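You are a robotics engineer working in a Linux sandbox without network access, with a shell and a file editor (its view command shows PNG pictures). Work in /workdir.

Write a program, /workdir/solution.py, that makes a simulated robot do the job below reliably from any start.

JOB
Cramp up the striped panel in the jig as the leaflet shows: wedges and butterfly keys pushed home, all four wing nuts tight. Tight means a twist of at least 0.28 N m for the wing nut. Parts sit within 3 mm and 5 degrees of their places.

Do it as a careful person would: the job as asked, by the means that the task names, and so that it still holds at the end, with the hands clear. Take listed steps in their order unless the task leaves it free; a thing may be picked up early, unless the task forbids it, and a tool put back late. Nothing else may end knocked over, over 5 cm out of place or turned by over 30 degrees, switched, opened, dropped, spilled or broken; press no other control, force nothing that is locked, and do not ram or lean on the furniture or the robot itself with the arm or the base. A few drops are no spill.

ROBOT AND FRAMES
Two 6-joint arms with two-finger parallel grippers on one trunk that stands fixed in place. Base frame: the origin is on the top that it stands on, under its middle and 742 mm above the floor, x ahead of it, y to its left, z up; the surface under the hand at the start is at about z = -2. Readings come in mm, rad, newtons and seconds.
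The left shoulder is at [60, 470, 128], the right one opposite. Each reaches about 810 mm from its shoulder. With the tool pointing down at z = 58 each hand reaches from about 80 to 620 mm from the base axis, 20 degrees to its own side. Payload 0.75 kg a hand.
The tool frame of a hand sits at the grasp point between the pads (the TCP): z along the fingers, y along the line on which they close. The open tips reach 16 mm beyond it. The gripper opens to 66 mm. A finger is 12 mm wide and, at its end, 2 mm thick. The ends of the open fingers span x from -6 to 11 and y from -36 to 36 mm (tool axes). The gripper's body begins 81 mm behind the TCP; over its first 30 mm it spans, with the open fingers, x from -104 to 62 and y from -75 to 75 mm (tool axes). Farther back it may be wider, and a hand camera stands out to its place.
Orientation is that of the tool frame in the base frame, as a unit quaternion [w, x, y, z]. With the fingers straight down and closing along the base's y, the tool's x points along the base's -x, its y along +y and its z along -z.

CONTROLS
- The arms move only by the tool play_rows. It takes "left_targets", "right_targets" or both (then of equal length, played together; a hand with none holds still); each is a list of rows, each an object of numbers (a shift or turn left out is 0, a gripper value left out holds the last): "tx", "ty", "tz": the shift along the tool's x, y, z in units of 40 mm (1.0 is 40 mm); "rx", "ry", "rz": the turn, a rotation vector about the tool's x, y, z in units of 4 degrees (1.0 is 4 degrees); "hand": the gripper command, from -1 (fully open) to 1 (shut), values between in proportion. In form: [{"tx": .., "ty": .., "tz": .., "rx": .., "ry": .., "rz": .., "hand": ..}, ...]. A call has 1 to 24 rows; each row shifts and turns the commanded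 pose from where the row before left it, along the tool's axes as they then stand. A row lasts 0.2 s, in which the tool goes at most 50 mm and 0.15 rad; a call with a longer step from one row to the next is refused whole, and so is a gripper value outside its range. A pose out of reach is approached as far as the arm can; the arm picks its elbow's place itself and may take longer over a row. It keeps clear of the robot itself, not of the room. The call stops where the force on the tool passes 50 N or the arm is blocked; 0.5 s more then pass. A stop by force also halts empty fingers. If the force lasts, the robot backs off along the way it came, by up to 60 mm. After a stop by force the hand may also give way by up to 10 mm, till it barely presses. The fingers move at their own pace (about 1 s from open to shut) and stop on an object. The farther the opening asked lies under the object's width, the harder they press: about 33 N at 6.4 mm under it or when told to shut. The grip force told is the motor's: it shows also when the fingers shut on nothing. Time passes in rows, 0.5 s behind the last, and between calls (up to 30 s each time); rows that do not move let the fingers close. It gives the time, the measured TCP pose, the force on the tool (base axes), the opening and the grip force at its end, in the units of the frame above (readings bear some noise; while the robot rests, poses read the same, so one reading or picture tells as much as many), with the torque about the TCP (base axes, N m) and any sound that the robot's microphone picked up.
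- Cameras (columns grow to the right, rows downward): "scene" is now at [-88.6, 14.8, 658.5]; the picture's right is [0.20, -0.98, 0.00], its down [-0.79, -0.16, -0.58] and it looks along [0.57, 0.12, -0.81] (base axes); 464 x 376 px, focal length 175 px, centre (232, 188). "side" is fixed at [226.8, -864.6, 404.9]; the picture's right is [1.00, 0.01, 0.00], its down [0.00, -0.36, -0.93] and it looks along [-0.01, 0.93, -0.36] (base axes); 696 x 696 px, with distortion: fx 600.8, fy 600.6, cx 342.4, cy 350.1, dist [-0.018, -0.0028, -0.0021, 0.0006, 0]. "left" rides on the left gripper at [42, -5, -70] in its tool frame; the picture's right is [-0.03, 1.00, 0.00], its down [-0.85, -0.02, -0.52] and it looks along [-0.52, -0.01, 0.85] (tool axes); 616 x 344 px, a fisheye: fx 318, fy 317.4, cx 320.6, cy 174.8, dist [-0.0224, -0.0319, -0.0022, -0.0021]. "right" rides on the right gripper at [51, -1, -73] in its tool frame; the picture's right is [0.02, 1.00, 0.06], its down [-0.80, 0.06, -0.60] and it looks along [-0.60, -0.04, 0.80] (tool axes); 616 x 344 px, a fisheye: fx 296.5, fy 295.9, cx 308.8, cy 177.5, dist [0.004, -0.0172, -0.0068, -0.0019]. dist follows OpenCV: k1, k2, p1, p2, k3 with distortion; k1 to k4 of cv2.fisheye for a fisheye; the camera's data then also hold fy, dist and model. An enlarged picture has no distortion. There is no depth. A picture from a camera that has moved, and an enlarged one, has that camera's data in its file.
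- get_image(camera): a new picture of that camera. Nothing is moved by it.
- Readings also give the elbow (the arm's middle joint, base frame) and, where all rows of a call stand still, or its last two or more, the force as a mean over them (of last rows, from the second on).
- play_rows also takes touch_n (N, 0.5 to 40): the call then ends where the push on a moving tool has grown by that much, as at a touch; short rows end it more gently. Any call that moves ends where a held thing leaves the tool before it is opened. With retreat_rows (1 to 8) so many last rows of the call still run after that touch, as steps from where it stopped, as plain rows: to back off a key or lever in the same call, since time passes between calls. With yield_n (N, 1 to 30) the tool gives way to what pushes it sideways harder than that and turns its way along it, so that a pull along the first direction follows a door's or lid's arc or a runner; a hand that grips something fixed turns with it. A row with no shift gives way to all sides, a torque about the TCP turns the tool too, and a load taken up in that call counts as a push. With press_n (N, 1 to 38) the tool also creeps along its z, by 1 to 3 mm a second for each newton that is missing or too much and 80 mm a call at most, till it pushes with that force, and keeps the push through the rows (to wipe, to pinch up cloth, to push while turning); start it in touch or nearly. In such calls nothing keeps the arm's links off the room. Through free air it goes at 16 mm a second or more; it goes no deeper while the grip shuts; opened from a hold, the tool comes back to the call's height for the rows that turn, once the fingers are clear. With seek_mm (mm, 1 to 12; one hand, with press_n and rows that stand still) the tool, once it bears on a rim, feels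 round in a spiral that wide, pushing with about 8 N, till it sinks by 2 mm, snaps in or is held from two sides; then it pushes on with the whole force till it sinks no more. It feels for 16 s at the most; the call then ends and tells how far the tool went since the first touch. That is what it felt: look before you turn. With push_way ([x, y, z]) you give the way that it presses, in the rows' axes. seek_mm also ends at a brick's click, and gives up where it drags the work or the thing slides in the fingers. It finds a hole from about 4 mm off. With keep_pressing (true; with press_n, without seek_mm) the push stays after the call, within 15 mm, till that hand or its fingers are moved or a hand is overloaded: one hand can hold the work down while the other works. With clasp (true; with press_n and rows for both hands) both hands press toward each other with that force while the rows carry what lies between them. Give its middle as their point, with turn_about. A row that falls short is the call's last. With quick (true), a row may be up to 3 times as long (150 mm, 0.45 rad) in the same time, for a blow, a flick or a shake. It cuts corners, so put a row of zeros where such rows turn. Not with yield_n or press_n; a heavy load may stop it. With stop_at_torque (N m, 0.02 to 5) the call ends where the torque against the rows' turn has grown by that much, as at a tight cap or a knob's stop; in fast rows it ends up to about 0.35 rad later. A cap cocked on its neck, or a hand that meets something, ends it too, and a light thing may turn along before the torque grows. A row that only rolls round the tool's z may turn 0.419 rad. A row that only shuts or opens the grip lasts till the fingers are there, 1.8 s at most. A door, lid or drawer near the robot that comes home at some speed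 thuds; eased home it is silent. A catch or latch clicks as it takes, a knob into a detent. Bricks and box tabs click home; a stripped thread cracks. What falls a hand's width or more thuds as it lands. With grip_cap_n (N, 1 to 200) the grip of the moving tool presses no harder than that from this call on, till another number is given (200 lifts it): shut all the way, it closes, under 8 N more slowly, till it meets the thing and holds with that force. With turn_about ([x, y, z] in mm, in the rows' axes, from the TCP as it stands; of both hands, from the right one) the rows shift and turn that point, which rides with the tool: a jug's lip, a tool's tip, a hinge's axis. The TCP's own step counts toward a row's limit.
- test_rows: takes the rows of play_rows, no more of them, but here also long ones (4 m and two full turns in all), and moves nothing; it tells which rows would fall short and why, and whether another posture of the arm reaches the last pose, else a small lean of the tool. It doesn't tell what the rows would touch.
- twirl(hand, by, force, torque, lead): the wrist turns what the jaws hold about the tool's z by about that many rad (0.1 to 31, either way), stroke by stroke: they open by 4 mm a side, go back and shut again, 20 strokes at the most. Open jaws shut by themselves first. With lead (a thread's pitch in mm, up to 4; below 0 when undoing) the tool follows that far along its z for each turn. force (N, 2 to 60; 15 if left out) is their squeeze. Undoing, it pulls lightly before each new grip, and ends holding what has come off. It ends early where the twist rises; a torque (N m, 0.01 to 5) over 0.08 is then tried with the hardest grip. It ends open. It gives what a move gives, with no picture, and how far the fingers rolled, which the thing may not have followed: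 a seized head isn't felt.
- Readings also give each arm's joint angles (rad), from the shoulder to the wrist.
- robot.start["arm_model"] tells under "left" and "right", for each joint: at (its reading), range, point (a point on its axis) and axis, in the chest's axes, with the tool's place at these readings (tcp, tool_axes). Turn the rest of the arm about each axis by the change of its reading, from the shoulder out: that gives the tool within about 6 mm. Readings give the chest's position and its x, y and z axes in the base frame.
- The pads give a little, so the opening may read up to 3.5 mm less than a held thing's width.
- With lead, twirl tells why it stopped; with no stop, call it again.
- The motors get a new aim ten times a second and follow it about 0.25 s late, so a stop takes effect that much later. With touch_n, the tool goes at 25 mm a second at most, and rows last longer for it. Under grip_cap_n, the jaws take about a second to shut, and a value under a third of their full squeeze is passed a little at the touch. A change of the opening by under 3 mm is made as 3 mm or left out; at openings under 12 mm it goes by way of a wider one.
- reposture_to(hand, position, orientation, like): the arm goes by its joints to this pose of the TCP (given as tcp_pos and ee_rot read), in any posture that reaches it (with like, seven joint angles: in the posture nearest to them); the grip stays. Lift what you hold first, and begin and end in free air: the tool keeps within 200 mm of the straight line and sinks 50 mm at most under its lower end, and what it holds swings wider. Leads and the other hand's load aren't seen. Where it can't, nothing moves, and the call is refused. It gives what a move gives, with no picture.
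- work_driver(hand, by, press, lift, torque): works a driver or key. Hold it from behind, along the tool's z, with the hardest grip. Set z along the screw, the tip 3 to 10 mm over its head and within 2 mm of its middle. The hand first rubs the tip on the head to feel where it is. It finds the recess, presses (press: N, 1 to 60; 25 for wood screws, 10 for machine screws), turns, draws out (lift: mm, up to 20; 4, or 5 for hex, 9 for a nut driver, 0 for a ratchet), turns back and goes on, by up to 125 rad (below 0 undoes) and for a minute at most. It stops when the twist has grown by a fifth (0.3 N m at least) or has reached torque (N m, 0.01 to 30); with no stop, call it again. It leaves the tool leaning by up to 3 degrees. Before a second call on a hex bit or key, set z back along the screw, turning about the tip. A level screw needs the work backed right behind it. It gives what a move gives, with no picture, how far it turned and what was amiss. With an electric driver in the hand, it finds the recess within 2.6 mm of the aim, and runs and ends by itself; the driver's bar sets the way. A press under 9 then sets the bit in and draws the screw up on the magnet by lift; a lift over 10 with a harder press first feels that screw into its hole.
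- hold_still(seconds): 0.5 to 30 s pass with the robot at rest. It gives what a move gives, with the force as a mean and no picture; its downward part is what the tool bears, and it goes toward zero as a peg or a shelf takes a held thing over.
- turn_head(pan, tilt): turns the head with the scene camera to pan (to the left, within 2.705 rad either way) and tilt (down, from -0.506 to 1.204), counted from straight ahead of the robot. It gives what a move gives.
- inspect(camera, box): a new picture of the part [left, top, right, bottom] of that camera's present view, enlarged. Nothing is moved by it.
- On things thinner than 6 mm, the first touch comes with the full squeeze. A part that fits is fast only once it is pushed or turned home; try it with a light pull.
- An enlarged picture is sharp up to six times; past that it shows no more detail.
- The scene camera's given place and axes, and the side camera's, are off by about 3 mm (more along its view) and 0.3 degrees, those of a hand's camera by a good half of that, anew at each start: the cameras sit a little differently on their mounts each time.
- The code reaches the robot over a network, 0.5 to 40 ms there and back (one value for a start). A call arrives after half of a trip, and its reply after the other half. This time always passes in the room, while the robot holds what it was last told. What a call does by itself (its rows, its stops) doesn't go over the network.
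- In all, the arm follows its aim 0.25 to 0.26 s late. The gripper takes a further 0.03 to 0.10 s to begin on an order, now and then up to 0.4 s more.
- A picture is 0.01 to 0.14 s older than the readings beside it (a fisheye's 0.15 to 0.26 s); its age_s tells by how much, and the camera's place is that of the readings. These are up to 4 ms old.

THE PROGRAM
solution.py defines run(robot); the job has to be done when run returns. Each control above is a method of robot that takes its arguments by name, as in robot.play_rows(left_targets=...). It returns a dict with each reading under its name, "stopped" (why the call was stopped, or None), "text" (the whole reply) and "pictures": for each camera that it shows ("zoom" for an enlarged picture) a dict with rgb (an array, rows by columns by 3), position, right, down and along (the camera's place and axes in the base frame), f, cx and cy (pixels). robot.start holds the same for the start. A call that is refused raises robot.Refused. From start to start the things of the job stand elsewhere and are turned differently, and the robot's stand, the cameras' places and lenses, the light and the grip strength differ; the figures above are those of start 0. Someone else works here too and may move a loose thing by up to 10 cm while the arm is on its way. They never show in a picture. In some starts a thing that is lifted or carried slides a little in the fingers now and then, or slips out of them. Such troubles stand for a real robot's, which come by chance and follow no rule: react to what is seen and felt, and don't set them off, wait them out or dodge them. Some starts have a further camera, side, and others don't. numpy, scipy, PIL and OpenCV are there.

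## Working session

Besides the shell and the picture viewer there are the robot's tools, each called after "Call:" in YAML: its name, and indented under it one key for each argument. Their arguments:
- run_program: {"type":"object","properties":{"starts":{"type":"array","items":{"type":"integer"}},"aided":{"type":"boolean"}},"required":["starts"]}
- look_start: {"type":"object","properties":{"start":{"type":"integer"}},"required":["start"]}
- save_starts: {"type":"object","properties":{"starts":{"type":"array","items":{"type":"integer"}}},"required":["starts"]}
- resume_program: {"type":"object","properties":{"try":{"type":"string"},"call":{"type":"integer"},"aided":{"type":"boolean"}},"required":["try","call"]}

Start 0 reads:
time_s: 0.0
left_tcp_pos: [302.1, 183.9, 244.4]
left_ee_rot: [-0.008, 0.002, 1.0, 0.009]
left_ft_force: [-0.3, 0.3, -0.1]
left_moment: [0.02, -0.01, 0.0]
left_finger_gap: 66.0
left_grasp_force: 0.1
left_joint angles: [0.867, 0.07, 0.0, 1.431, 0.002, 1.663, 0.864]
left_elbow: [111.9, 409.0, 422.9]
right_tcp_pos: [274.3, -88.6, 276.0]
right_ee_rot: [-0.006, -0.004, 1.0, -0.01]
right_ft_force: [0.8, 0.9, 0.7]
right_moment: [0.01, -0.01, -0.03]
right_finger_gap: 66.0
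right_grasp_force: 0.0
right_joint angles: [1.058, 0.333, 0.0, 0.955, 0.002, 1.878, 1.051]
right_elbow: [135.9, -334.9, 391.9]
chest position: [-0.1, -0.0, 128.0]
chest axes: [[1.0, 0.0, 0.0], [0.0, 1.0, 0.0], [0.0, 0.0, 1.0]]
head pan, tilt: [0.204, 0.946]
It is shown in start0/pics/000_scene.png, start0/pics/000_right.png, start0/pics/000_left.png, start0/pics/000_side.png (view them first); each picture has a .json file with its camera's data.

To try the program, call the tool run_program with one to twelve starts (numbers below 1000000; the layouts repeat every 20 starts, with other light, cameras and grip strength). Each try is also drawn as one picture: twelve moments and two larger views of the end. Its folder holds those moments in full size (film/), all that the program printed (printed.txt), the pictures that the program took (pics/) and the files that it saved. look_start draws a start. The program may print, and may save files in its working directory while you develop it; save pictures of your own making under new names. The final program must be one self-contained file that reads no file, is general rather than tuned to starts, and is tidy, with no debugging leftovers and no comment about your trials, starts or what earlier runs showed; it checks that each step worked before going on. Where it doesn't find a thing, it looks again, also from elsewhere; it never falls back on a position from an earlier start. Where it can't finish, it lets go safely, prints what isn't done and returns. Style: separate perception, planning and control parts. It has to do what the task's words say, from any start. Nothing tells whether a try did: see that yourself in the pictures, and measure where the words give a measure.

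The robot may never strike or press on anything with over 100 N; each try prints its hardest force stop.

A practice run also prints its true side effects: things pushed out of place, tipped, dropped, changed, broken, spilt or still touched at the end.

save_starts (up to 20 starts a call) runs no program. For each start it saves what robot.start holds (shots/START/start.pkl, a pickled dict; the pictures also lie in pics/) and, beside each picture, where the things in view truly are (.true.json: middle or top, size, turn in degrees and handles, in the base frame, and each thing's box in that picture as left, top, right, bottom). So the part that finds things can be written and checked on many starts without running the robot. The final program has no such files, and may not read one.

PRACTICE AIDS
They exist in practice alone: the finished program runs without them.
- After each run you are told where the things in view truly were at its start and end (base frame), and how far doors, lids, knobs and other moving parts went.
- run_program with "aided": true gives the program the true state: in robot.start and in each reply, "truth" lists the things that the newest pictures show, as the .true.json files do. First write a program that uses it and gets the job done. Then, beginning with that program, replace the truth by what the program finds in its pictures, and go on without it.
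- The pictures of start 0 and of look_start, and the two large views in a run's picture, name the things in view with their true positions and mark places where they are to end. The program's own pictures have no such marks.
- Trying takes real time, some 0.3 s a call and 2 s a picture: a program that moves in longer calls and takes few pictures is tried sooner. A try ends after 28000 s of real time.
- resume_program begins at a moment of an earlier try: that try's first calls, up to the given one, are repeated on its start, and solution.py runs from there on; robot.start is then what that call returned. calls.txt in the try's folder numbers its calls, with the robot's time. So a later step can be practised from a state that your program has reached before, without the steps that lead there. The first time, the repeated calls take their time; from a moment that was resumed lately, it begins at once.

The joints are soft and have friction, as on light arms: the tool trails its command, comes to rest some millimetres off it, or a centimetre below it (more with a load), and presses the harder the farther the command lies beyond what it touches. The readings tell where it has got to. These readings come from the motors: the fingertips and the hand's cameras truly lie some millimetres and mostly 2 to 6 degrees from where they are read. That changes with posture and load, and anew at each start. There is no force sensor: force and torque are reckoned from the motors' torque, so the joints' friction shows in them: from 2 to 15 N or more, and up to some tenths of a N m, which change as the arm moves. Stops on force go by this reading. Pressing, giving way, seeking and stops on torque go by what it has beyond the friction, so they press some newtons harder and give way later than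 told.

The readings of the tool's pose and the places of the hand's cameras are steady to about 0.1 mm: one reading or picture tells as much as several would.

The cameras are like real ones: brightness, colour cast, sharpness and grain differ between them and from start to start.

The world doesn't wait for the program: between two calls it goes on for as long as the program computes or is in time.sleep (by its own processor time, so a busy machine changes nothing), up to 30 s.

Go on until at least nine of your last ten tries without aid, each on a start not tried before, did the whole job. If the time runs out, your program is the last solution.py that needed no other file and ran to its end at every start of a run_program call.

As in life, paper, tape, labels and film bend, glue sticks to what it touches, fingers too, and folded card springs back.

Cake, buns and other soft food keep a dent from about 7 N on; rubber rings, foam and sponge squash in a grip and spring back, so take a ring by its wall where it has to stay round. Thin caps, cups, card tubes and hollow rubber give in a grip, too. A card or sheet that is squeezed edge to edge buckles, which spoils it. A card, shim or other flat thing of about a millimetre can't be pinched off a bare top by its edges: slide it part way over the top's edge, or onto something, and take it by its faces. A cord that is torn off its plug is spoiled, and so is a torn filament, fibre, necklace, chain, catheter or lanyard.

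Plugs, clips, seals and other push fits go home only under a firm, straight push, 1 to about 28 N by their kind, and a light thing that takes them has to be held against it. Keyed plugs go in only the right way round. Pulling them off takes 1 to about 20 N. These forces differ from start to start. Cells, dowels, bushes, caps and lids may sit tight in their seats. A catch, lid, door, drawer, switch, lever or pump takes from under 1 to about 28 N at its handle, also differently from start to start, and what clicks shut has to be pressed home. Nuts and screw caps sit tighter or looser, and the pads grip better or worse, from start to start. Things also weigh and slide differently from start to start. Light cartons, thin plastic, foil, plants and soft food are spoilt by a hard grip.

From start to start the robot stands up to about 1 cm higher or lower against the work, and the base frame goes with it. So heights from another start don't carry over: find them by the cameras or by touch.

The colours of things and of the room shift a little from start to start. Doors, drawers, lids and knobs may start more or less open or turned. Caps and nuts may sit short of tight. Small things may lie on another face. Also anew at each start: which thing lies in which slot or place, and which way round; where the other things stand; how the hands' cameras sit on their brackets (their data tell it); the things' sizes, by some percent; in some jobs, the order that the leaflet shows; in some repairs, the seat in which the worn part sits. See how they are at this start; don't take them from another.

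```bash
cd /workdir; ls -laR . | head -60; cat start0/pics/*.json
```

```text
.:
total 16
drwxr-xr-x  4 agent agent 4096 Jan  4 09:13 .
drwxr-xr-x 22 root  root  4096 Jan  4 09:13 ..
drwxr-xr-x  2 agent agent 4096 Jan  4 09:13 pics
drwxr-xr-x  3 agent agent 4096 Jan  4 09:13 start0

./pics:
total 8
drwxr-xr-x 2 agent agent 4096 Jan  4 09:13 .
drwxr-xr-x 4 agent agent 4096 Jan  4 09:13 ..

./start0:
total 12
drwxr-xr-x 3 agent agent 4096 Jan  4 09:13 .
drwxr-xr-x 4 agent agent 4096 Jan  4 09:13 ..
drwxr-xr-x 2 agent agent 4096 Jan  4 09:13 pics

./start0/pics:
total 1320
drwxr-xr-x 2 agent agent   4096 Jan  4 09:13 .
drwxr-xr-x 3 agent agent   4096 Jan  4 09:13 ..
-rw-r--r-- 1 agent agent    274 Jan  1  1970 000_left.json
-rw-r--r-- 1 agent agent 262922 Jan  1  1970 000_left.png
-rw-r--r-- 1 agent agent    273 Jan  1  1970 000_right.json
-rw-r--r-- 1 agent agent 309035 Jan  1  1970 000_right.png
-rw-r--r-- 1 agent agent    192 Jan  1  1970 000_scene.json
-rw-r--r-- 1 agent agent 233482 Jan  1  1970 000_scene.png
-rw-r--r-- 1 agent agent    274 Jan  1  1970 000_side.json
-rw-r--r-- 1 agent agent 509060 Jan  1  1970 000_side.png
{"position": [261.4, 177.7, 314.3], "right": [0.0313, 0.9994, 0.0195], "down": [0.8624, -0.0369, 0.5048], "along": [0.5051, 0.0009, -0.8631], "f": 318.0, "cx": 320.6, "cy": 174.8, "fy": 317.4, "dist": [-0.0224, -0.0319, -0.0022, -0.0021], "model": "fisheye", "age_s": 0.178}{"position": [225.4, -89.3, 349.8], "right": [-0.0305, 0.9962, -0.0816], "down": [0.8069, 0.0726, 0.5862], "along": [0.5898, -0.0479, -0.806], "f": 296.5, "cx": 308.8, "cy": 177.5, "fy": 295.9, "dist": [0.004, -0.0172, -0.0068, -0.0019], "model": "fisheye", "age_s": 0.185}{"position": [-88.6, 14.8, 658.5], "right": [0.202, -0.9794, 0.0], "down": [-0.7947, -0.1639, -0.5844], "along":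 [0.5723, 0.118, -0.8115], "f": 174.9, "cx": 232.0, "cy": 188.0, "age_s": 0.039}{"position": [226.8, -864.6, 404.9], "right": [0.9999, 0.0109, 0.0], "down": [0.0039, -0.3606, -0.9327], "along": [-0.0101, 0.9327, -0.3606], "f": 600.8, "cx": 342.4, "cy": 350.1, "fy": 600.6, "dist": [-0.018, -0.0028, -0.0021, 0.0006, 0], "model": "radial", "age_s": 0.026}
```

View /workdir/start0/pics/000_scene.png

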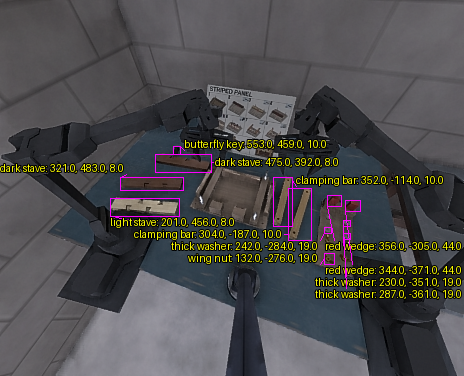

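View /workdir/start0/pics/000_right.png

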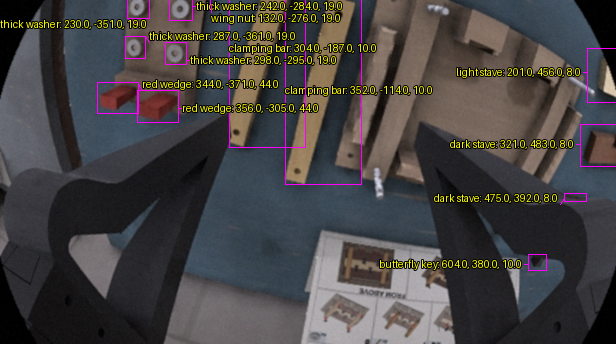

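View /workdir/start0/pics/000_left.png

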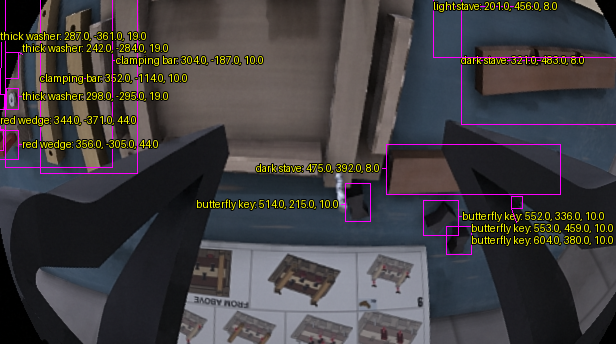

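View /workdir/start0/pics/000_side.png

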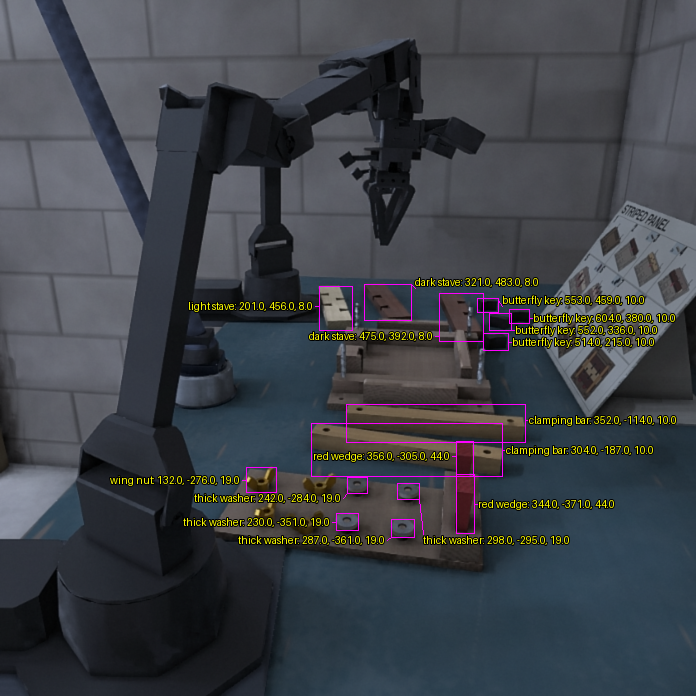

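Call:
save_starts:
  starts: [0,1,2,3,4,5,6,7,8,9,10,11,12,13,14,15,16,17,18,19]

```text
shots/0: start.pkl, pics/000_scene.true.json, pics/000_right.true.json, pics/000_left.true.json, pics/000_side.true.json
shots/1: start.pkl, pics/000_scene.true.json, pics/000_right.true.json, pics/000_left.true.json, pics/000_side.true.json
shots/2: start.pkl, pics/000_scene.true.json, pics/000_right.true.json, pics/000_left.true.json, pics/000_side.true.json
shots/3: start.pkl, pics/000_scene.true.json, pics/000_right.true.json, pics/000_left.true.json, pics/000_side.true.json
shots/4: start.pkl, pics/000_scene.true.json, pics/000_right.true.json, pics/000_left.true.json, pics/000_side.true.json
shots/5: start.pkl, pics/000_scene.true.json, pics/000_right.true.json, pics/000_left.true.json, pics/000_side.true.json
shots/6: start.pkl, pics/000_scene.true.json, pics/000_right.true.json, pics/000_left.true.json, pics/000_side.true.json
shots/7: start.pkl, pics/000_scene.true.json, pics/000_right.true.json, pics/000_left.true.json, pics/000_side.true.json
shots/8: start.pkl, pics/000_scene.true.json, pics/000_right.true.json, pics/000_left.true.json, pics/000_side.true.json
shots/9: start.pkl, pics/000_scene.true.json, pics/000_right.true.json, pics/000_left.true.json, pics/000_side.true.json
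shots/10: start.pkl, pics/000_scene.true.json, pics/000_right.true.json, pics/000_left.true.json, pics/000_side.true.json
shots/11: start.pkl, pics/000_scene.true.json, pics/000_right.true.json, pics/000_left.true.json, pics/000_side.true.json
shots/12: start.pkl, pics/000_scene.true.json, pics/000_right.true.json, pics/000_left.true.json, pics/000_side.true.json
shots/13: start.pkl, pics/000_scene.true.json, pics/000_right.true.json, pics/000_left.true.json, pics/000_side.true.json
shots/14: start.pkl, pics/000_scene.true.json, pics/000_right.true.json, pics/000_left.true.json, pics/000_side.true.json
shots/15: start.pkl, pics/000_scene.true.json, pics/000_right.true.json, pics/000_left.true.json, pics/000_side.true.json
shots/16: start.pkl, pics/000_scene.true.json, pics/000_right.true.json, pics/000_left.true.json, pics/000_side.true.json
shots/17: start.pkl, pics/000_scene.true.json, pics/000_right.true.json, pics/000_left.true.json, pics/000_side.true.json
shots/18: start.pkl, pics/000_scene.true.json, pics/000_right.true.json, pics/000_left.true.json, pics/000_side.true.json
shots/19: start.pkl, pics/000_scene.true.json, pics/000_right.true.json, pics/000_left.true.json, pics/000_side.true.json
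```

```bash
cd /workdir; nproc; free -g; python3 -c "import cv2, scipy, numpy, PIL; print(cv2.__version__, scipy.__version__, numpy.__version__)"; python3 --version; pip list 2>/dev/null
```

```text
2
               total        used        free      shared  buff/cache   available
Mem:               3           0           3           0           0           3
Swap:              0           0           0
4.12.0 1.16.1 2.3.5
Python 3.13.15
```

```bash
cd /workdir; ls shots/0 shots/0/pics; cat shots/0/pics/000_side.true.json; echo; python3 -c "
import pickle
s=pickle.load(open('shots/0/start.pkl','rb'))
for k,v in s.items():
    if k=='pictures':
        for c,p in v.items(): print(c,{a:(b if a!='rgb' else b.shape) for a,b in p.items()})
    else: print(k,':',v)
"
```

```text
shots/0:
pics
start.pkl

shots/0/pics:
000_left.json
000_left.png
000_left.true.json
000_right.json
000_right.png
000_right.true.json
000_scene.json
000_scene.png
000_scene.true.json
000_side.json
000_side.png
000_side.true.json
{"time_s": 0.0, "things": [{"name": "dark stave", "centre": [321.0, 483.0, 8.0], "size": [276.0, 51.0, 20.0], "yaw": 99.0, "tilt": 0, "foot_top_z": [-2.0, 18.0], "box": [364, 284, 411, 320]}, {"name": "light stave", "centre": [201.0, 456.0, 8.0], "size": [276.0, 51.0, 20.0], "yaw": 96.0, "tilt": 0, "foot_top_z": [-2.0, 18.0], "box": [319, 286, 352, 330]}, {"name": "dark stave", "centre": [475.0, 392.0, 8.0], "size": [276.0, 51.0, 20.0], "yaw": -91.0, "tilt": 0, "foot_top_z": [-2.0, 18.0], "box": [439, 293, 483, 341]}, {"name": "butterfly key", "centre": [514.0, 215.0, 10.0], "size": [24.0, 37.0, 24.0], "yaw": -75.0, "tilt": 0, "foot_top_z": [-2.0, 22.0], "box": [483, 333, 508, 350]}, {"name": "butterfly key", "centre": [604.0, 380.0, 10.0], "size": [24.0, 37.0, 24.0], "yaw":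 -90.0, "tilt": 0, "foot_top_z": [-2.0, 22.0], "box": [509, 309, 529, 323]}, {"name": "butterfly key", "centre": [552.0, 336.0, 10.0], "size": [24.0, 37.0, 24.0], "yaw": -131.0, "tilt": 0, "foot_top_z": [-2.0, 22.0], "box": [489, 313, 511, 330]}, {"name": "butterfly key", "centre": [553.0, 459.0, 10.0], "size": [24.0, 37.0, 24.0], "yaw": -80.0, "tilt": 0, "foot_top_z": [-2.0, 22.0], "box": [477, 298, 498, 312]}, {"name": "clamping bar", "centre": [352.0, -114.0, 10.0], "size": [245.0, 28.0, 24.0], "yaw": -9.0, "tilt": 0, "foot_top_z": [-2.0, 22.0], "box": [346, 404, 525, 442]}, {"name": "clamping bar", "centre": [304.0, -187.0, 10.0], "size": [245.0, 28.0, 24.0], "yaw": -15.0, "tilt": 0, "foot_top_z": [-2.0, 22.0], "box": [311, 423, 502, 476]}, {"name": "red wedge", "centre": [356.0, -305.0, 44.0], "size": [30.0, 17.0, 69.0], "yaw": 80.0, "tilt": 0, "foot_top_z": [10.0, 79.0], "box": [456, 441, 473, 476]}, {"name": "red wedge", "centre": [344.0, -371.0, 44.0], "size": [30.0, 17.0, 69.0], "yaw": 80.0, "tilt": 0, "foot_top_z": [10.0, 79.0], "box": [456, 474, 474, 533]}, {"name": "thick washer", "centre": [242.0, -284.0, 19.0], "size": [24.0, 24.0, 4.0], "yaw": -121.0, "tilt": 0, "foot_top_z": [17.0, 21.0], "box": [347, 477, 367, 493]}, {"name": "thick washer", "centre": [230.0, -351.0, 19.0], "size": [24.0, 24.0, 4.0], "yaw": 81.0, "tilt": 0, "foot_top_z": [17.0, 21.0], "box": [336, 513, 358, 530]}, {"name": "thick washer", "centre": [298.0, -295.0, 19.0], "size": [24.0, 24.0, 4.0], "yaw": -87.0, "tilt": 0, "foot_top_z": [17.0, 21.0], "box": [397, 483, 419, 499]}, {"name": "thick washer", "centre": [287.0, -361.0, 19.0], "size": [24.0, 24.0, 4.0], "yaw": 96.0, "tilt": 0, "foot_top_z": [17.0, 21.0], "box": [391, 519, 414, 537]}, {"name": "wing nut", "centre": [132.0, -276.0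, 19.0], "size": [38.0, 16.0, 22.0], "yaw": -137.0, "tilt": 0, "foot_top_z": [8.0, 29.0], "box": [246, 467, 276, 492]}]}
stopped : None
text : time_s: 0.0
left_tcp_pos: [302.1, 183.9, 244.4]
left_ee_rot: [-0.008, 0.002, 1.0, 0.009]
left_ft_force: [-0.3, 0.3, -0.1]
left_moment: [0.02, -0.01, 0.0]
left_finger_gap: 66.0
left_grasp_force: 0.1
left_joint angles: [0.867, 0.07, 0.0, 1.431, 0.002, 1.663, 0.864]
left_elbow: [111.9, 409.0, 422.9]
right_tcp_pos: [274.3, -88.6, 276.0]
right_ee_rot: [-0.006, -0.004, 1.0, -0.01]
right_ft_force: [0.8, 0.9, 0.7]
right_moment: [0.01, -0.01, -0.03]
right_finger_gap: 66.0
right_grasp_force: 0.0
right_joint angles: [1.058, 0.333, 0.0, 0.955, 0.002, 1.878, 1.051]
right_elbow: [135.9, -334.9, 391.9]
chest position: [-0.1, -0.0, 128.0]
chest axes: [[1.0, 0.0, 0.0], [0.0, 1.0, 0.0], [0.0, 0.0, 1.0]]
head pan, tilt: [0.204, 0.946]
time_s : 0.0
left_tcp_pos : [302.1, 183.9, 244.4]
left_ee_rot : [-0.008, 0.002, 1.0, 0.009]
left_ft_force : [-0.3, 0.3, -0.1]
left_moment : [0.02, -0.01, 0.0]
left_finger_gap : 66.0
left_grasp_force : 0.1
left_joint angles : [0.867, 0.07, 0.0, 1.431, 0.002, 1.663, 0.864]
left_elbow : [111.9, 409.0, 422.9]
right_tcp_pos : [274.3, -88.6, 276.0]
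right_ee_rot : [-0.006, -0.004, 1.0, -0.01]
right_ft_force : [0.8, 0.9, 0.7]
right_moment : [0.01, -0.01, -0.03]
right_finger_gap : 66.0
right_grasp_force : 0.0
right_joint angles : [1.058, 0.333, 0.0, 0.955, 0.002, 1.878, 1.051]
right_elbow : [135.9, -334.9, 391.9]
chest position : [-0.1, -0.0, 128.0]
chest axes : [[1.0, 0.0, 0.0], [0.0, 1.0, 0.0], [0.0, 0.0, 1.0]]
head pan, tilt : [0.204, 0.946]
scene {'position': array([-88.6,  14.8, 658.5]), 'right': array([ 0.202 , -0.9794,  0.    ]), 'down': array([-0.7947, -0.1639, -0.5844]), 'along': array([ 0.5723,  0.118 , -0.8115]), 'f': 174.9, 'cx': 232.0, 'cy': 188.0, 'age_s': 0.039, 'rgb': (376, 464, 3)}
right {'position': array([225.4, -89.3, 349.8]), 'right': array([-0.0305,  0.9962, -0.0816]), 'down': array([0.8069, 0.0726, 0.5862]), 'along': array([ 0.5898, -0.0479, -0.806 ]), 'f': 296.5, 'cx': 308.8, 'cy': 177.5, 'fy': 295.9, 'dist': array([ 0.004 , -0.0172, -0.0068, -0.0019]), 'model': 'fisheye', 'age_s': 0.185, 'rgb': (344, 616, 3)}
left {'position': array([261.4, 177.7, 314.3]), 'right': array([0.0313, 0.9994, 0.0195]), 'down': array([ 0.8624, -0.0369,  0.5048]), 'along': array([ 0.5051,  0.0009, -0.8631]), 'f': 318.0, 'cx': 320.6, 'cy': 174.8, 'fy': 317.4, 'dist': array([-0.0224, -0.0319, -0.0022, -0.0021]), 'model': 'fisheye', 'age_s': 0.178, 'rgb': (344, 616, 3)}
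side {'position': array([ 226.8, -864.6,  404.9]), 'right': array([0.9999, 0.0109, 0.    ]), 'down': array([ 0.0039, -0.3606, -0.9327]), 'along': array([-0.0101,  0.9327, -0.3606]), 'f': 600.8, 'cx': 342.4, 'cy': 350.1, 'fy': 600.6, 'dist': array([-0.018 , -0.0028, -0.0021,  0.0006,  0.    ]), 'model': 'radial', 'age_s': 0.026, 'rgb': (696, 696, 3)}
arm_model : {'left': {'at': [0.86813, 0.06929, 0.0, 1.43187, 0.00105, 1.664, 0.86359], 'range': [[-3.05433, 3.05433], [-1.81514, 1.22173], [0.0, 0.0], [0.03491, 3.10669], [-3.05433, 3.05433], [-1.8326, 2.19911], [-3.05433, 3.05433]], 'point': [[60.0, 470.0, -48.0], [60.0, 470.0, 0.0], [60.0, 470.0, 0.0], [111.8, 408.8, 295.2], [240.8, 256.6, 309.1], [305.2, 180.5, 316.1], [303.6, 182.3, 211.4]], 'axis': [[0.0, 0.0, -1.0], [0.7631, 0.6463, 0.0], [0.0, 0.0, 0.0], [0.7631, 0.6463, 0.0], [-0.6448, 0.7612, -0.0697], [0.7631, 0.6463, -0.001], [0.016, -0.0173, 0.9997]], 'slides': [False, False, False, False, False, False, False], 'tcp': [302.1, 183.9, 116.4], 'tool_axes': [[-0.9999, 0.0037, 0.0152], [0.0039, 0.9998, 0.0173], [-0.0152, 0.0173, -0.9997]]}, 'right': {'at': [1.05837, 0.33301, 0.0, 0.9547, 0.00105, 1.87832, 1.05051], 'range': [[-3.05433, 3.05433], [-1.81514, 1.22173], [0.0, 0.0], [0.03491, 3.10669], [-3.05433, 3.05433], [-1.8326, 2.19911], [-3.05433, 3.05433]], 'point': [[60.0, -470.0, -48.0], [60.0, -470.0, 0.0], [60.0, -470.0, 0.0], [135.7, -335.5, 264.1], [229.8, -168.1, 319.9], [276.9, -84.4, 347.9], [275.6, -86.6, 243.1]], 'axis': [[0.0, 0.0, 1.0], [-0.8716, 0.4903, 0.0], [0.0, 0.0, 0.0], [-0.8716, 0.4903, 0.0], [0.4708, 0.8369, 0.2793], [-0.8717, 0.49, 0.001], [-0.0128, -0.0208, -0.9997]], 'slides': [False, False, False, False, False, False, False], 'tcp': [274.4, -88.6, 148.2], 'tool_axes': [[-0.9999, -0.0072, 0.0122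], [-0.0075, 0.9998, -0.0207], [-0.012, -0.0208, -0.9997]]}}
```

```bash
cd /workdir; cat > solution.py <<'EOF'
import numpy as np
def run(robot):
    r = robot.inspect(camera="scene", box=[205,80,305,165])
    print(r["text"]); p=r["pictures"]["zoom"]; print({k:(v if k!='rgb' else v.shape) for k,v in p.items()})
    r = robot.inspect(camera="scene", box=[185,160,280,240])
    r = robot.inspect(camera="scene", box=[205,84,255,124])
    r = robot.inspect(camera="scene", box=[250,84,300,124])
    r = robot.inspect(camera="scene", box=[205,115,255,155])
    r = robot.inspect(camera="scene", box=[300,185,390,270])
    r = robot.inspect(camera="scene", box=[105,135,220,225])
    r = robot.inspect(camera="side", box=[540,195,696,420])
    r = robot.inspect(camera="side", box=[320,280,510,420])
    r = robot.inspect(camera="side", box=[220,430,500,580])
    r = robot.inspect(camera="right", box=[305,225,465,344])
    print(r["text"]); p=r["pictures"]["zoom"]; print({k:(v if k!='rgb' else v.shape) for k,v in p.items()})
    r = robot.inspect(camera="left", box=[180,235,435,344])
    print(r.keys())
    print(r.get("truth"))
EOF
```

```text
(no output)
```

Call:
run_program:
  starts: [0]
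  aided: true

```text
start 0: the program ran to its end; ended at 0 s after 12 calls; force stops 0; side effects: none; picture: runs/002_start0/film.png
truly, at the start (base frame, mm): dark stave middle [321.0, 483.0, 8.0], turned 99.0 degrees; light stave middle [201.0, 456.0, 8.0], turned 96.0 degrees; dark stave middle [475.0, 392.0, 8.0], turned -91.0 degrees; butterfly key middle [514.0, 215.0, 10.0], turned -75.0 degrees; butterfly key middle [604.0, 380.0, 10.0], turned -90.0 degrees; butterfly key middle [552.0, 336.0, 10.0], turned -131.0 degrees; butterfly key middle [553.0, 459.0, 10.0], turned -80.0 degrees; clamping bar middle [352.0, -114.0, 10.0], turned -9.0 degrees; clamping bar middle [304.0, -187.0, 10.0], turned -15.0 degrees; red wedge middle [356.0, -305.0, 44.0], turned 80.0 degrees; red wedge middle [344.0, -371.0, 44.0], turned 80.0 degrees; thick washer middle [242.0, -284.0, 19.0], turned -121.0 degrees; thick washer middle [230.0, -351.0, 19.0], turned 81.0 degrees; thick washer middle [298.0, -295.0, 19.0], turned -87.0 degrees; thick washer middle [287.0, -361.0, 19.0], turned 96.0 degrees; wing nut middle [132.0, -276.0, 19.0], turned -137.0 degrees
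truly, at the end (base frame, mm): dark stave middle [321.0, 483.0, 8.0], turned 99.0 degrees; light stave middle [201.0, 456.0, 8.0], turned 96.0 degrees; dark stave middle [475.0, 392.0, 8.0], turned -91.0 degrees; butterfly key middle [514.0, 215.0, 10.0], turned -75.0 degrees; butterfly key middle [604.0, 380.0, 10.0], turned -90.0 degrees; butterfly key middle [552.0, 336.0, 10.0], turned -131.0 degrees; butterfly key middle [553.0, 459.0, 10.0], turned -80.0 degrees; clamping bar middle [352.0, -114.0, 10.0], turned -9.0 degrees; clamping bar middle [304.0, -187.0, 10.0], turned -15.0 degrees; red wedge middle [356.0, -305.0, 44.0], turned 80.0 degrees; red wedge middle [344.0, -371.0, 44.0], turned 80.0 degrees; thick washer middle [242.0, -284.0, 19.0], turned -121.0 degrees; thick washer middle [230.0, -351.0, 19.0], turned 81.0 degrees; thick washer middle [298.0, -295.0, 19.0], turned -87.0 degrees; thick washer middle [287.0, -361.0, 19.0], turned 96.0 degrees; wing nut middle [132.0, -276.0, 19.0], turned -137.0 degrees
,  0.9962, -0.0815]), 'down': array([0.8069, 0.0726, 0.5863]), 'along': array([ 0.59  , -0.0479, -0.806 ]), 'f': 901.2, 'cx': 12.7, 'cy': -87.1, 'age_s': 0.168, 'rgb': (616, 616, 3)}
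dict_keys(['stopped', 'text', '1.99 times; it has an f, cx and cy of its own', 'truth', 'pictures'])
[{'name': 'dark stave', 'centre': [321.0, 483.0, 8.0], 'size': [276.0, 51.0, 20.0], 'yaw': 99.0, 'tilt': 0, 'foot_top_z': [-2.0, 18.0]}, {'name': 'light stave', 'centre': [201.0, 456.0, 8.0], 'size': [276.0, 51.0, 20.0], 'yaw': 96.0, 'tilt': 0, 'foot_top_z': [-2.0, 18.0]}, {'name': 'dark stave', 'centre': [475.0, 392.0, 8.0], 'size': [276.0, 51.0, 20.0], 'yaw': -91.0, 'tilt': 0, 'foot_top_z': [-2.0, 18.0]}, {'name': 'butterfly key', 'centre': [514.0, 215.0, 10.0], 'size': [24.0, 37.0, 24.0], 'yaw': -75.0, 'tilt': 0, 'foot_top_z': [-2.0, 22.0]}, {'name': 'butterfly key', 'centre': [604.0, 380.0, 10.0], 'size': [24.0, 37.0, 24.0], 'yaw': -90.0, 'tilt': 0, 'foot_top_z': [-2.0, 22.0]}, {'name': 'butterfly key', 'centre': [552.0, 336.0, 10.0], 'size': [24.0, 37.0, 24.0], 'yaw': -131.0, 'tilt': 0, 'foot_top_z': [-2.0, 22.0]}, {'name': 'butterfly key', 'centre': [553.0, 459.0, 10.0], 'size': [24.0, 37.0, 24.0], 'yaw': -80.0, 'tilt': 0, 'foot_top_z': [-2.0, 22.0]}, {'name': 'clamping bar', 'centre': [352.0, -114.0, 10.0], 'size': [245.0, 28.0, 24.0], 'yaw': -9.0, 'tilt': 0, 'foot_top_z': [-2.0, 22.0]}, {'name': 'clamping bar', 'centre': [304.0, -187.0, 10.0], 'size': [245.0, 28.0, 24.0], 'yaw': -15.0, 'tilt': 0, 'foot_top_z': [-2.0, 22.0]}, {'name': 'red wedge', 'centre': [356.0, -305.0, 44.0], 'size': [30.0, 17.0, 69.0], 'yaw': 80.0, 'tilt': 0, 'foot_top_z': [10.0, 79.0]}, {'name': 'red wedge', 'centre': [344.0, -371.0, 44.0], 'size': [30.0, 17.0, 69.0], 'yaw': 80.0, 'tilt': 0, 'foot_top_z': [10.0, 79.0]}, {'name': 'thick washer', 'centre': [242.0, -284.0, 19.0], 'size': [24.0, 24.0, 4.0], 'yaw': -121.0, 'tilt': 0, 'foot_top_z': [17.0, 21.0]}, {'name': 'thick washer', 'centre':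 [230.0, -351.0, 19.0], 'size': [24.0, 24.0, 4.0], 'yaw': 81.0, 'tilt': 0, 'foot_top_z': [17.0, 21.0]}, {'name': 'thick washer', 'centre': [298.0, -295.0, 19.0], 'size': [24.0, 24.0, 4.0], 'yaw': -87.0, 'tilt': 0, 'foot_top_z': [17.0, 21.0]}, {'name': 'thick washer', 'centre': [287.0, -361.0, 19.0], 'size': [24.0, 24.0, 4.0], 'yaw': 96.0, 'tilt': 0, 'foot_top_z': [17.0, 21.0]}, {'name': 'wing nut', 'centre': [132.0, -276.0, 19.0], 'size': [38.0, 16.0, 22.0], 'yaw': -137.0, 'tilt': 0, 'foot_top_z': [8.0, 29.0]}]
```

```bash
cd /workdir; ls -R runs/002_start0 | head -80; head -c 1500 runs/002_start0/printed.txt; cat runs/002_start0/calls.txt
```

```text
runs/002_start0:
calls.txt
film
film.png
pics
printed.txt
solution.py

runs/002_start0/film:
00_0s.png
01_0s.png
02_0s.png
03_0s.png
04_0s.png
05_0s.png
06_0s.png
07_0s.png
08_0s.png
09_0s.png
10_0s.png
11_0s.png

runs/002_start0/pics:
000_left.json
000_left.png
000_right.json
000_right.png
000_scene.json
000_scene.png
000_side.json
000_side.png
001_zoom.json
001_zoom.png
002_zoom.json
002_zoom.png
003_zoom.json
003_zoom.png
004_zoom.json
004_zoom.png
005_zoom.json
005_zoom.png
006_zoom.json
006_zoom.png
007_zoom.json
007_zoom.png
008_zoom.json
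008_zoom.png
009_zoom.json
009_zoom.png
010_zoom.json
010_zoom.png
011_zoom.json
011_zoom.png
012_zoom.json
012_zoom.png
4.42 times; it has an f, cx and cy of its own
{'position': array([-88.6,  14.8, 658.5]), 'right': array([ 0.202 , -0.9794,  0.    ]), 'down': array([-0.7947, -0.1639, -0.5844]), 'along': array([ 0.5723,  0.118 , -0.8115]), 'f': 773.6, 'cx': 130.3, 'cy': 477.7, 'age_s': 0.046, 'rgb': (376, 464, 3)}
3.04 times; it has an f, cx and cy of its own
{'position': array([225.5, -89.3, 349.8]), 'right': array([-0.0304,  0.9962, -0.0815]), 'down': array([0.8069, 0.0726, 0.5863]), 'along': array([ 0.59  , -0.0479, -0.806 ]), 'f': 901.2, 'cx': 12.7, 'cy': -87.1, 'age_s': 0.168, 'rgb': (616, 616, 3)}
dict_keys(['stopped', 'text', '1.99 times; it has an f, cx and cy of its own', 'truth', 'pictures'])
[{'name': 'dark stave', 'centre': [321.0, 483.0, 8.0], 'size': [276.0, 51.0, 20.0], 'yaw': 99.0, 'tilt': 0, 'foot_top_z': [-2.0, 18.0]}, {'name': 'light stave', 'centre': [201.0, 456.0, 8.0], 'size': [276.0, 51.0, 20.0], 'yaw': 96.0, 'tilt': 0, 'foot_top_z': [-2.0, 18.0]}, {'name': 'dark stave', 'centre': [475.0, 392.0, 8.0], 'size': [276.0, 51.0, 20.0], 'yaw': -91.0, 'tilt': 0, 'foot_top_z': [-2.0, 18.0]}, {'name': 'butterfly key', 'centre': [514.0, 215.0, 10.0], 'size': [24.0, 37.0, 24.0], 'yaw': -75.0, 'tilt': 0, 'foot_top_z': [-2.0, 22.0]}, {'name': 'butterfly key', 'centre': [604.0, 380.0, 10.0], 'size': [24.0, 37.0, 24.0], 'yaw': -90.0, 'tilt': 0, 'foot_top_z': [-2.0, 22.0]}, {'name': 'butterfly key', 'centre': [552.0, 336.0, 10.0], 'size': [24.0, 37.0, 24.0], 'yaw': -131.0, 'tilt': 0, 'f1 0.0 s inspect
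2 0.1 s inspect
3 0.1 s inspect
4 0.1 s inspect
5 0.1 s inspect
6 0.1 s inspect
7 0.1 s inspect
8 0.2 s inspect
9 0.2 s inspect
10 0.2 s inspect
11 0.2 s inspect
12 0.3 s inspect
```

View /workdir/runs/002_start0/film.png

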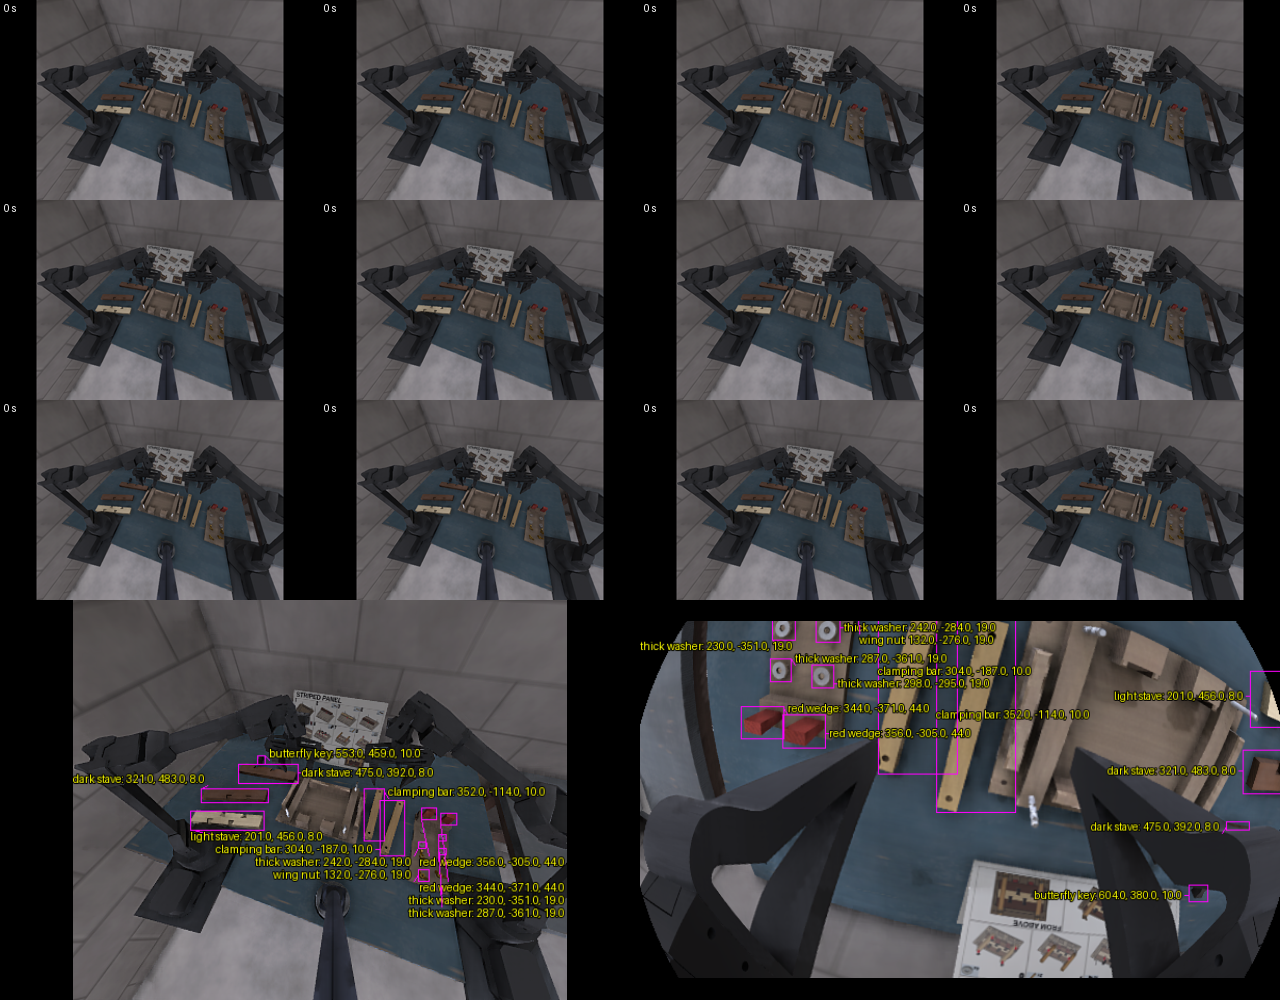

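```bash
cd /workdir; mkdir -p tools view; cat > tools/mont.py <<'EOF'
import sys
from PIL import Image, ImageDraw
def mont(files, out, cols=3, w=None):
    ims=[Image.open(f).convert('RGB') for f in files]
    if w: ims=[i.resize((w,int(i.height*w/i.width)),Image.LANCZOS) for i in ims]
    W=max(i.width for i in ims);H=max(i.height for i in ims)
    rows=(len(ims)+cols-1)//cols
    m=Image.new('RGB',(W*cols,H*rows))
    for k,i in enumerate(ims):
        ImageDraw.Draw(i).text((2,2),'/'.join(files[k].split('/')[-3::2]),fill=(255,255,0))
        m.paste(i,((k%cols)*W,(k//cols)*H))
    m.save(out)
if __name__=='__main__':
    mont(sys.argv[4:],sys.argv[1],int(sys.argv[2]),int(sys.argv[3]) or None)
EOF
P=runs/002_start0/pics; python3 tools/mont.py view/a.png 3 0 $P/00[1-7]_zoom.png;  python3 tools/mont.py view/b.png 3 0 $P/00[8-9]_zoom.png $P/01*_zoom.png
```

```text
(no output)
```

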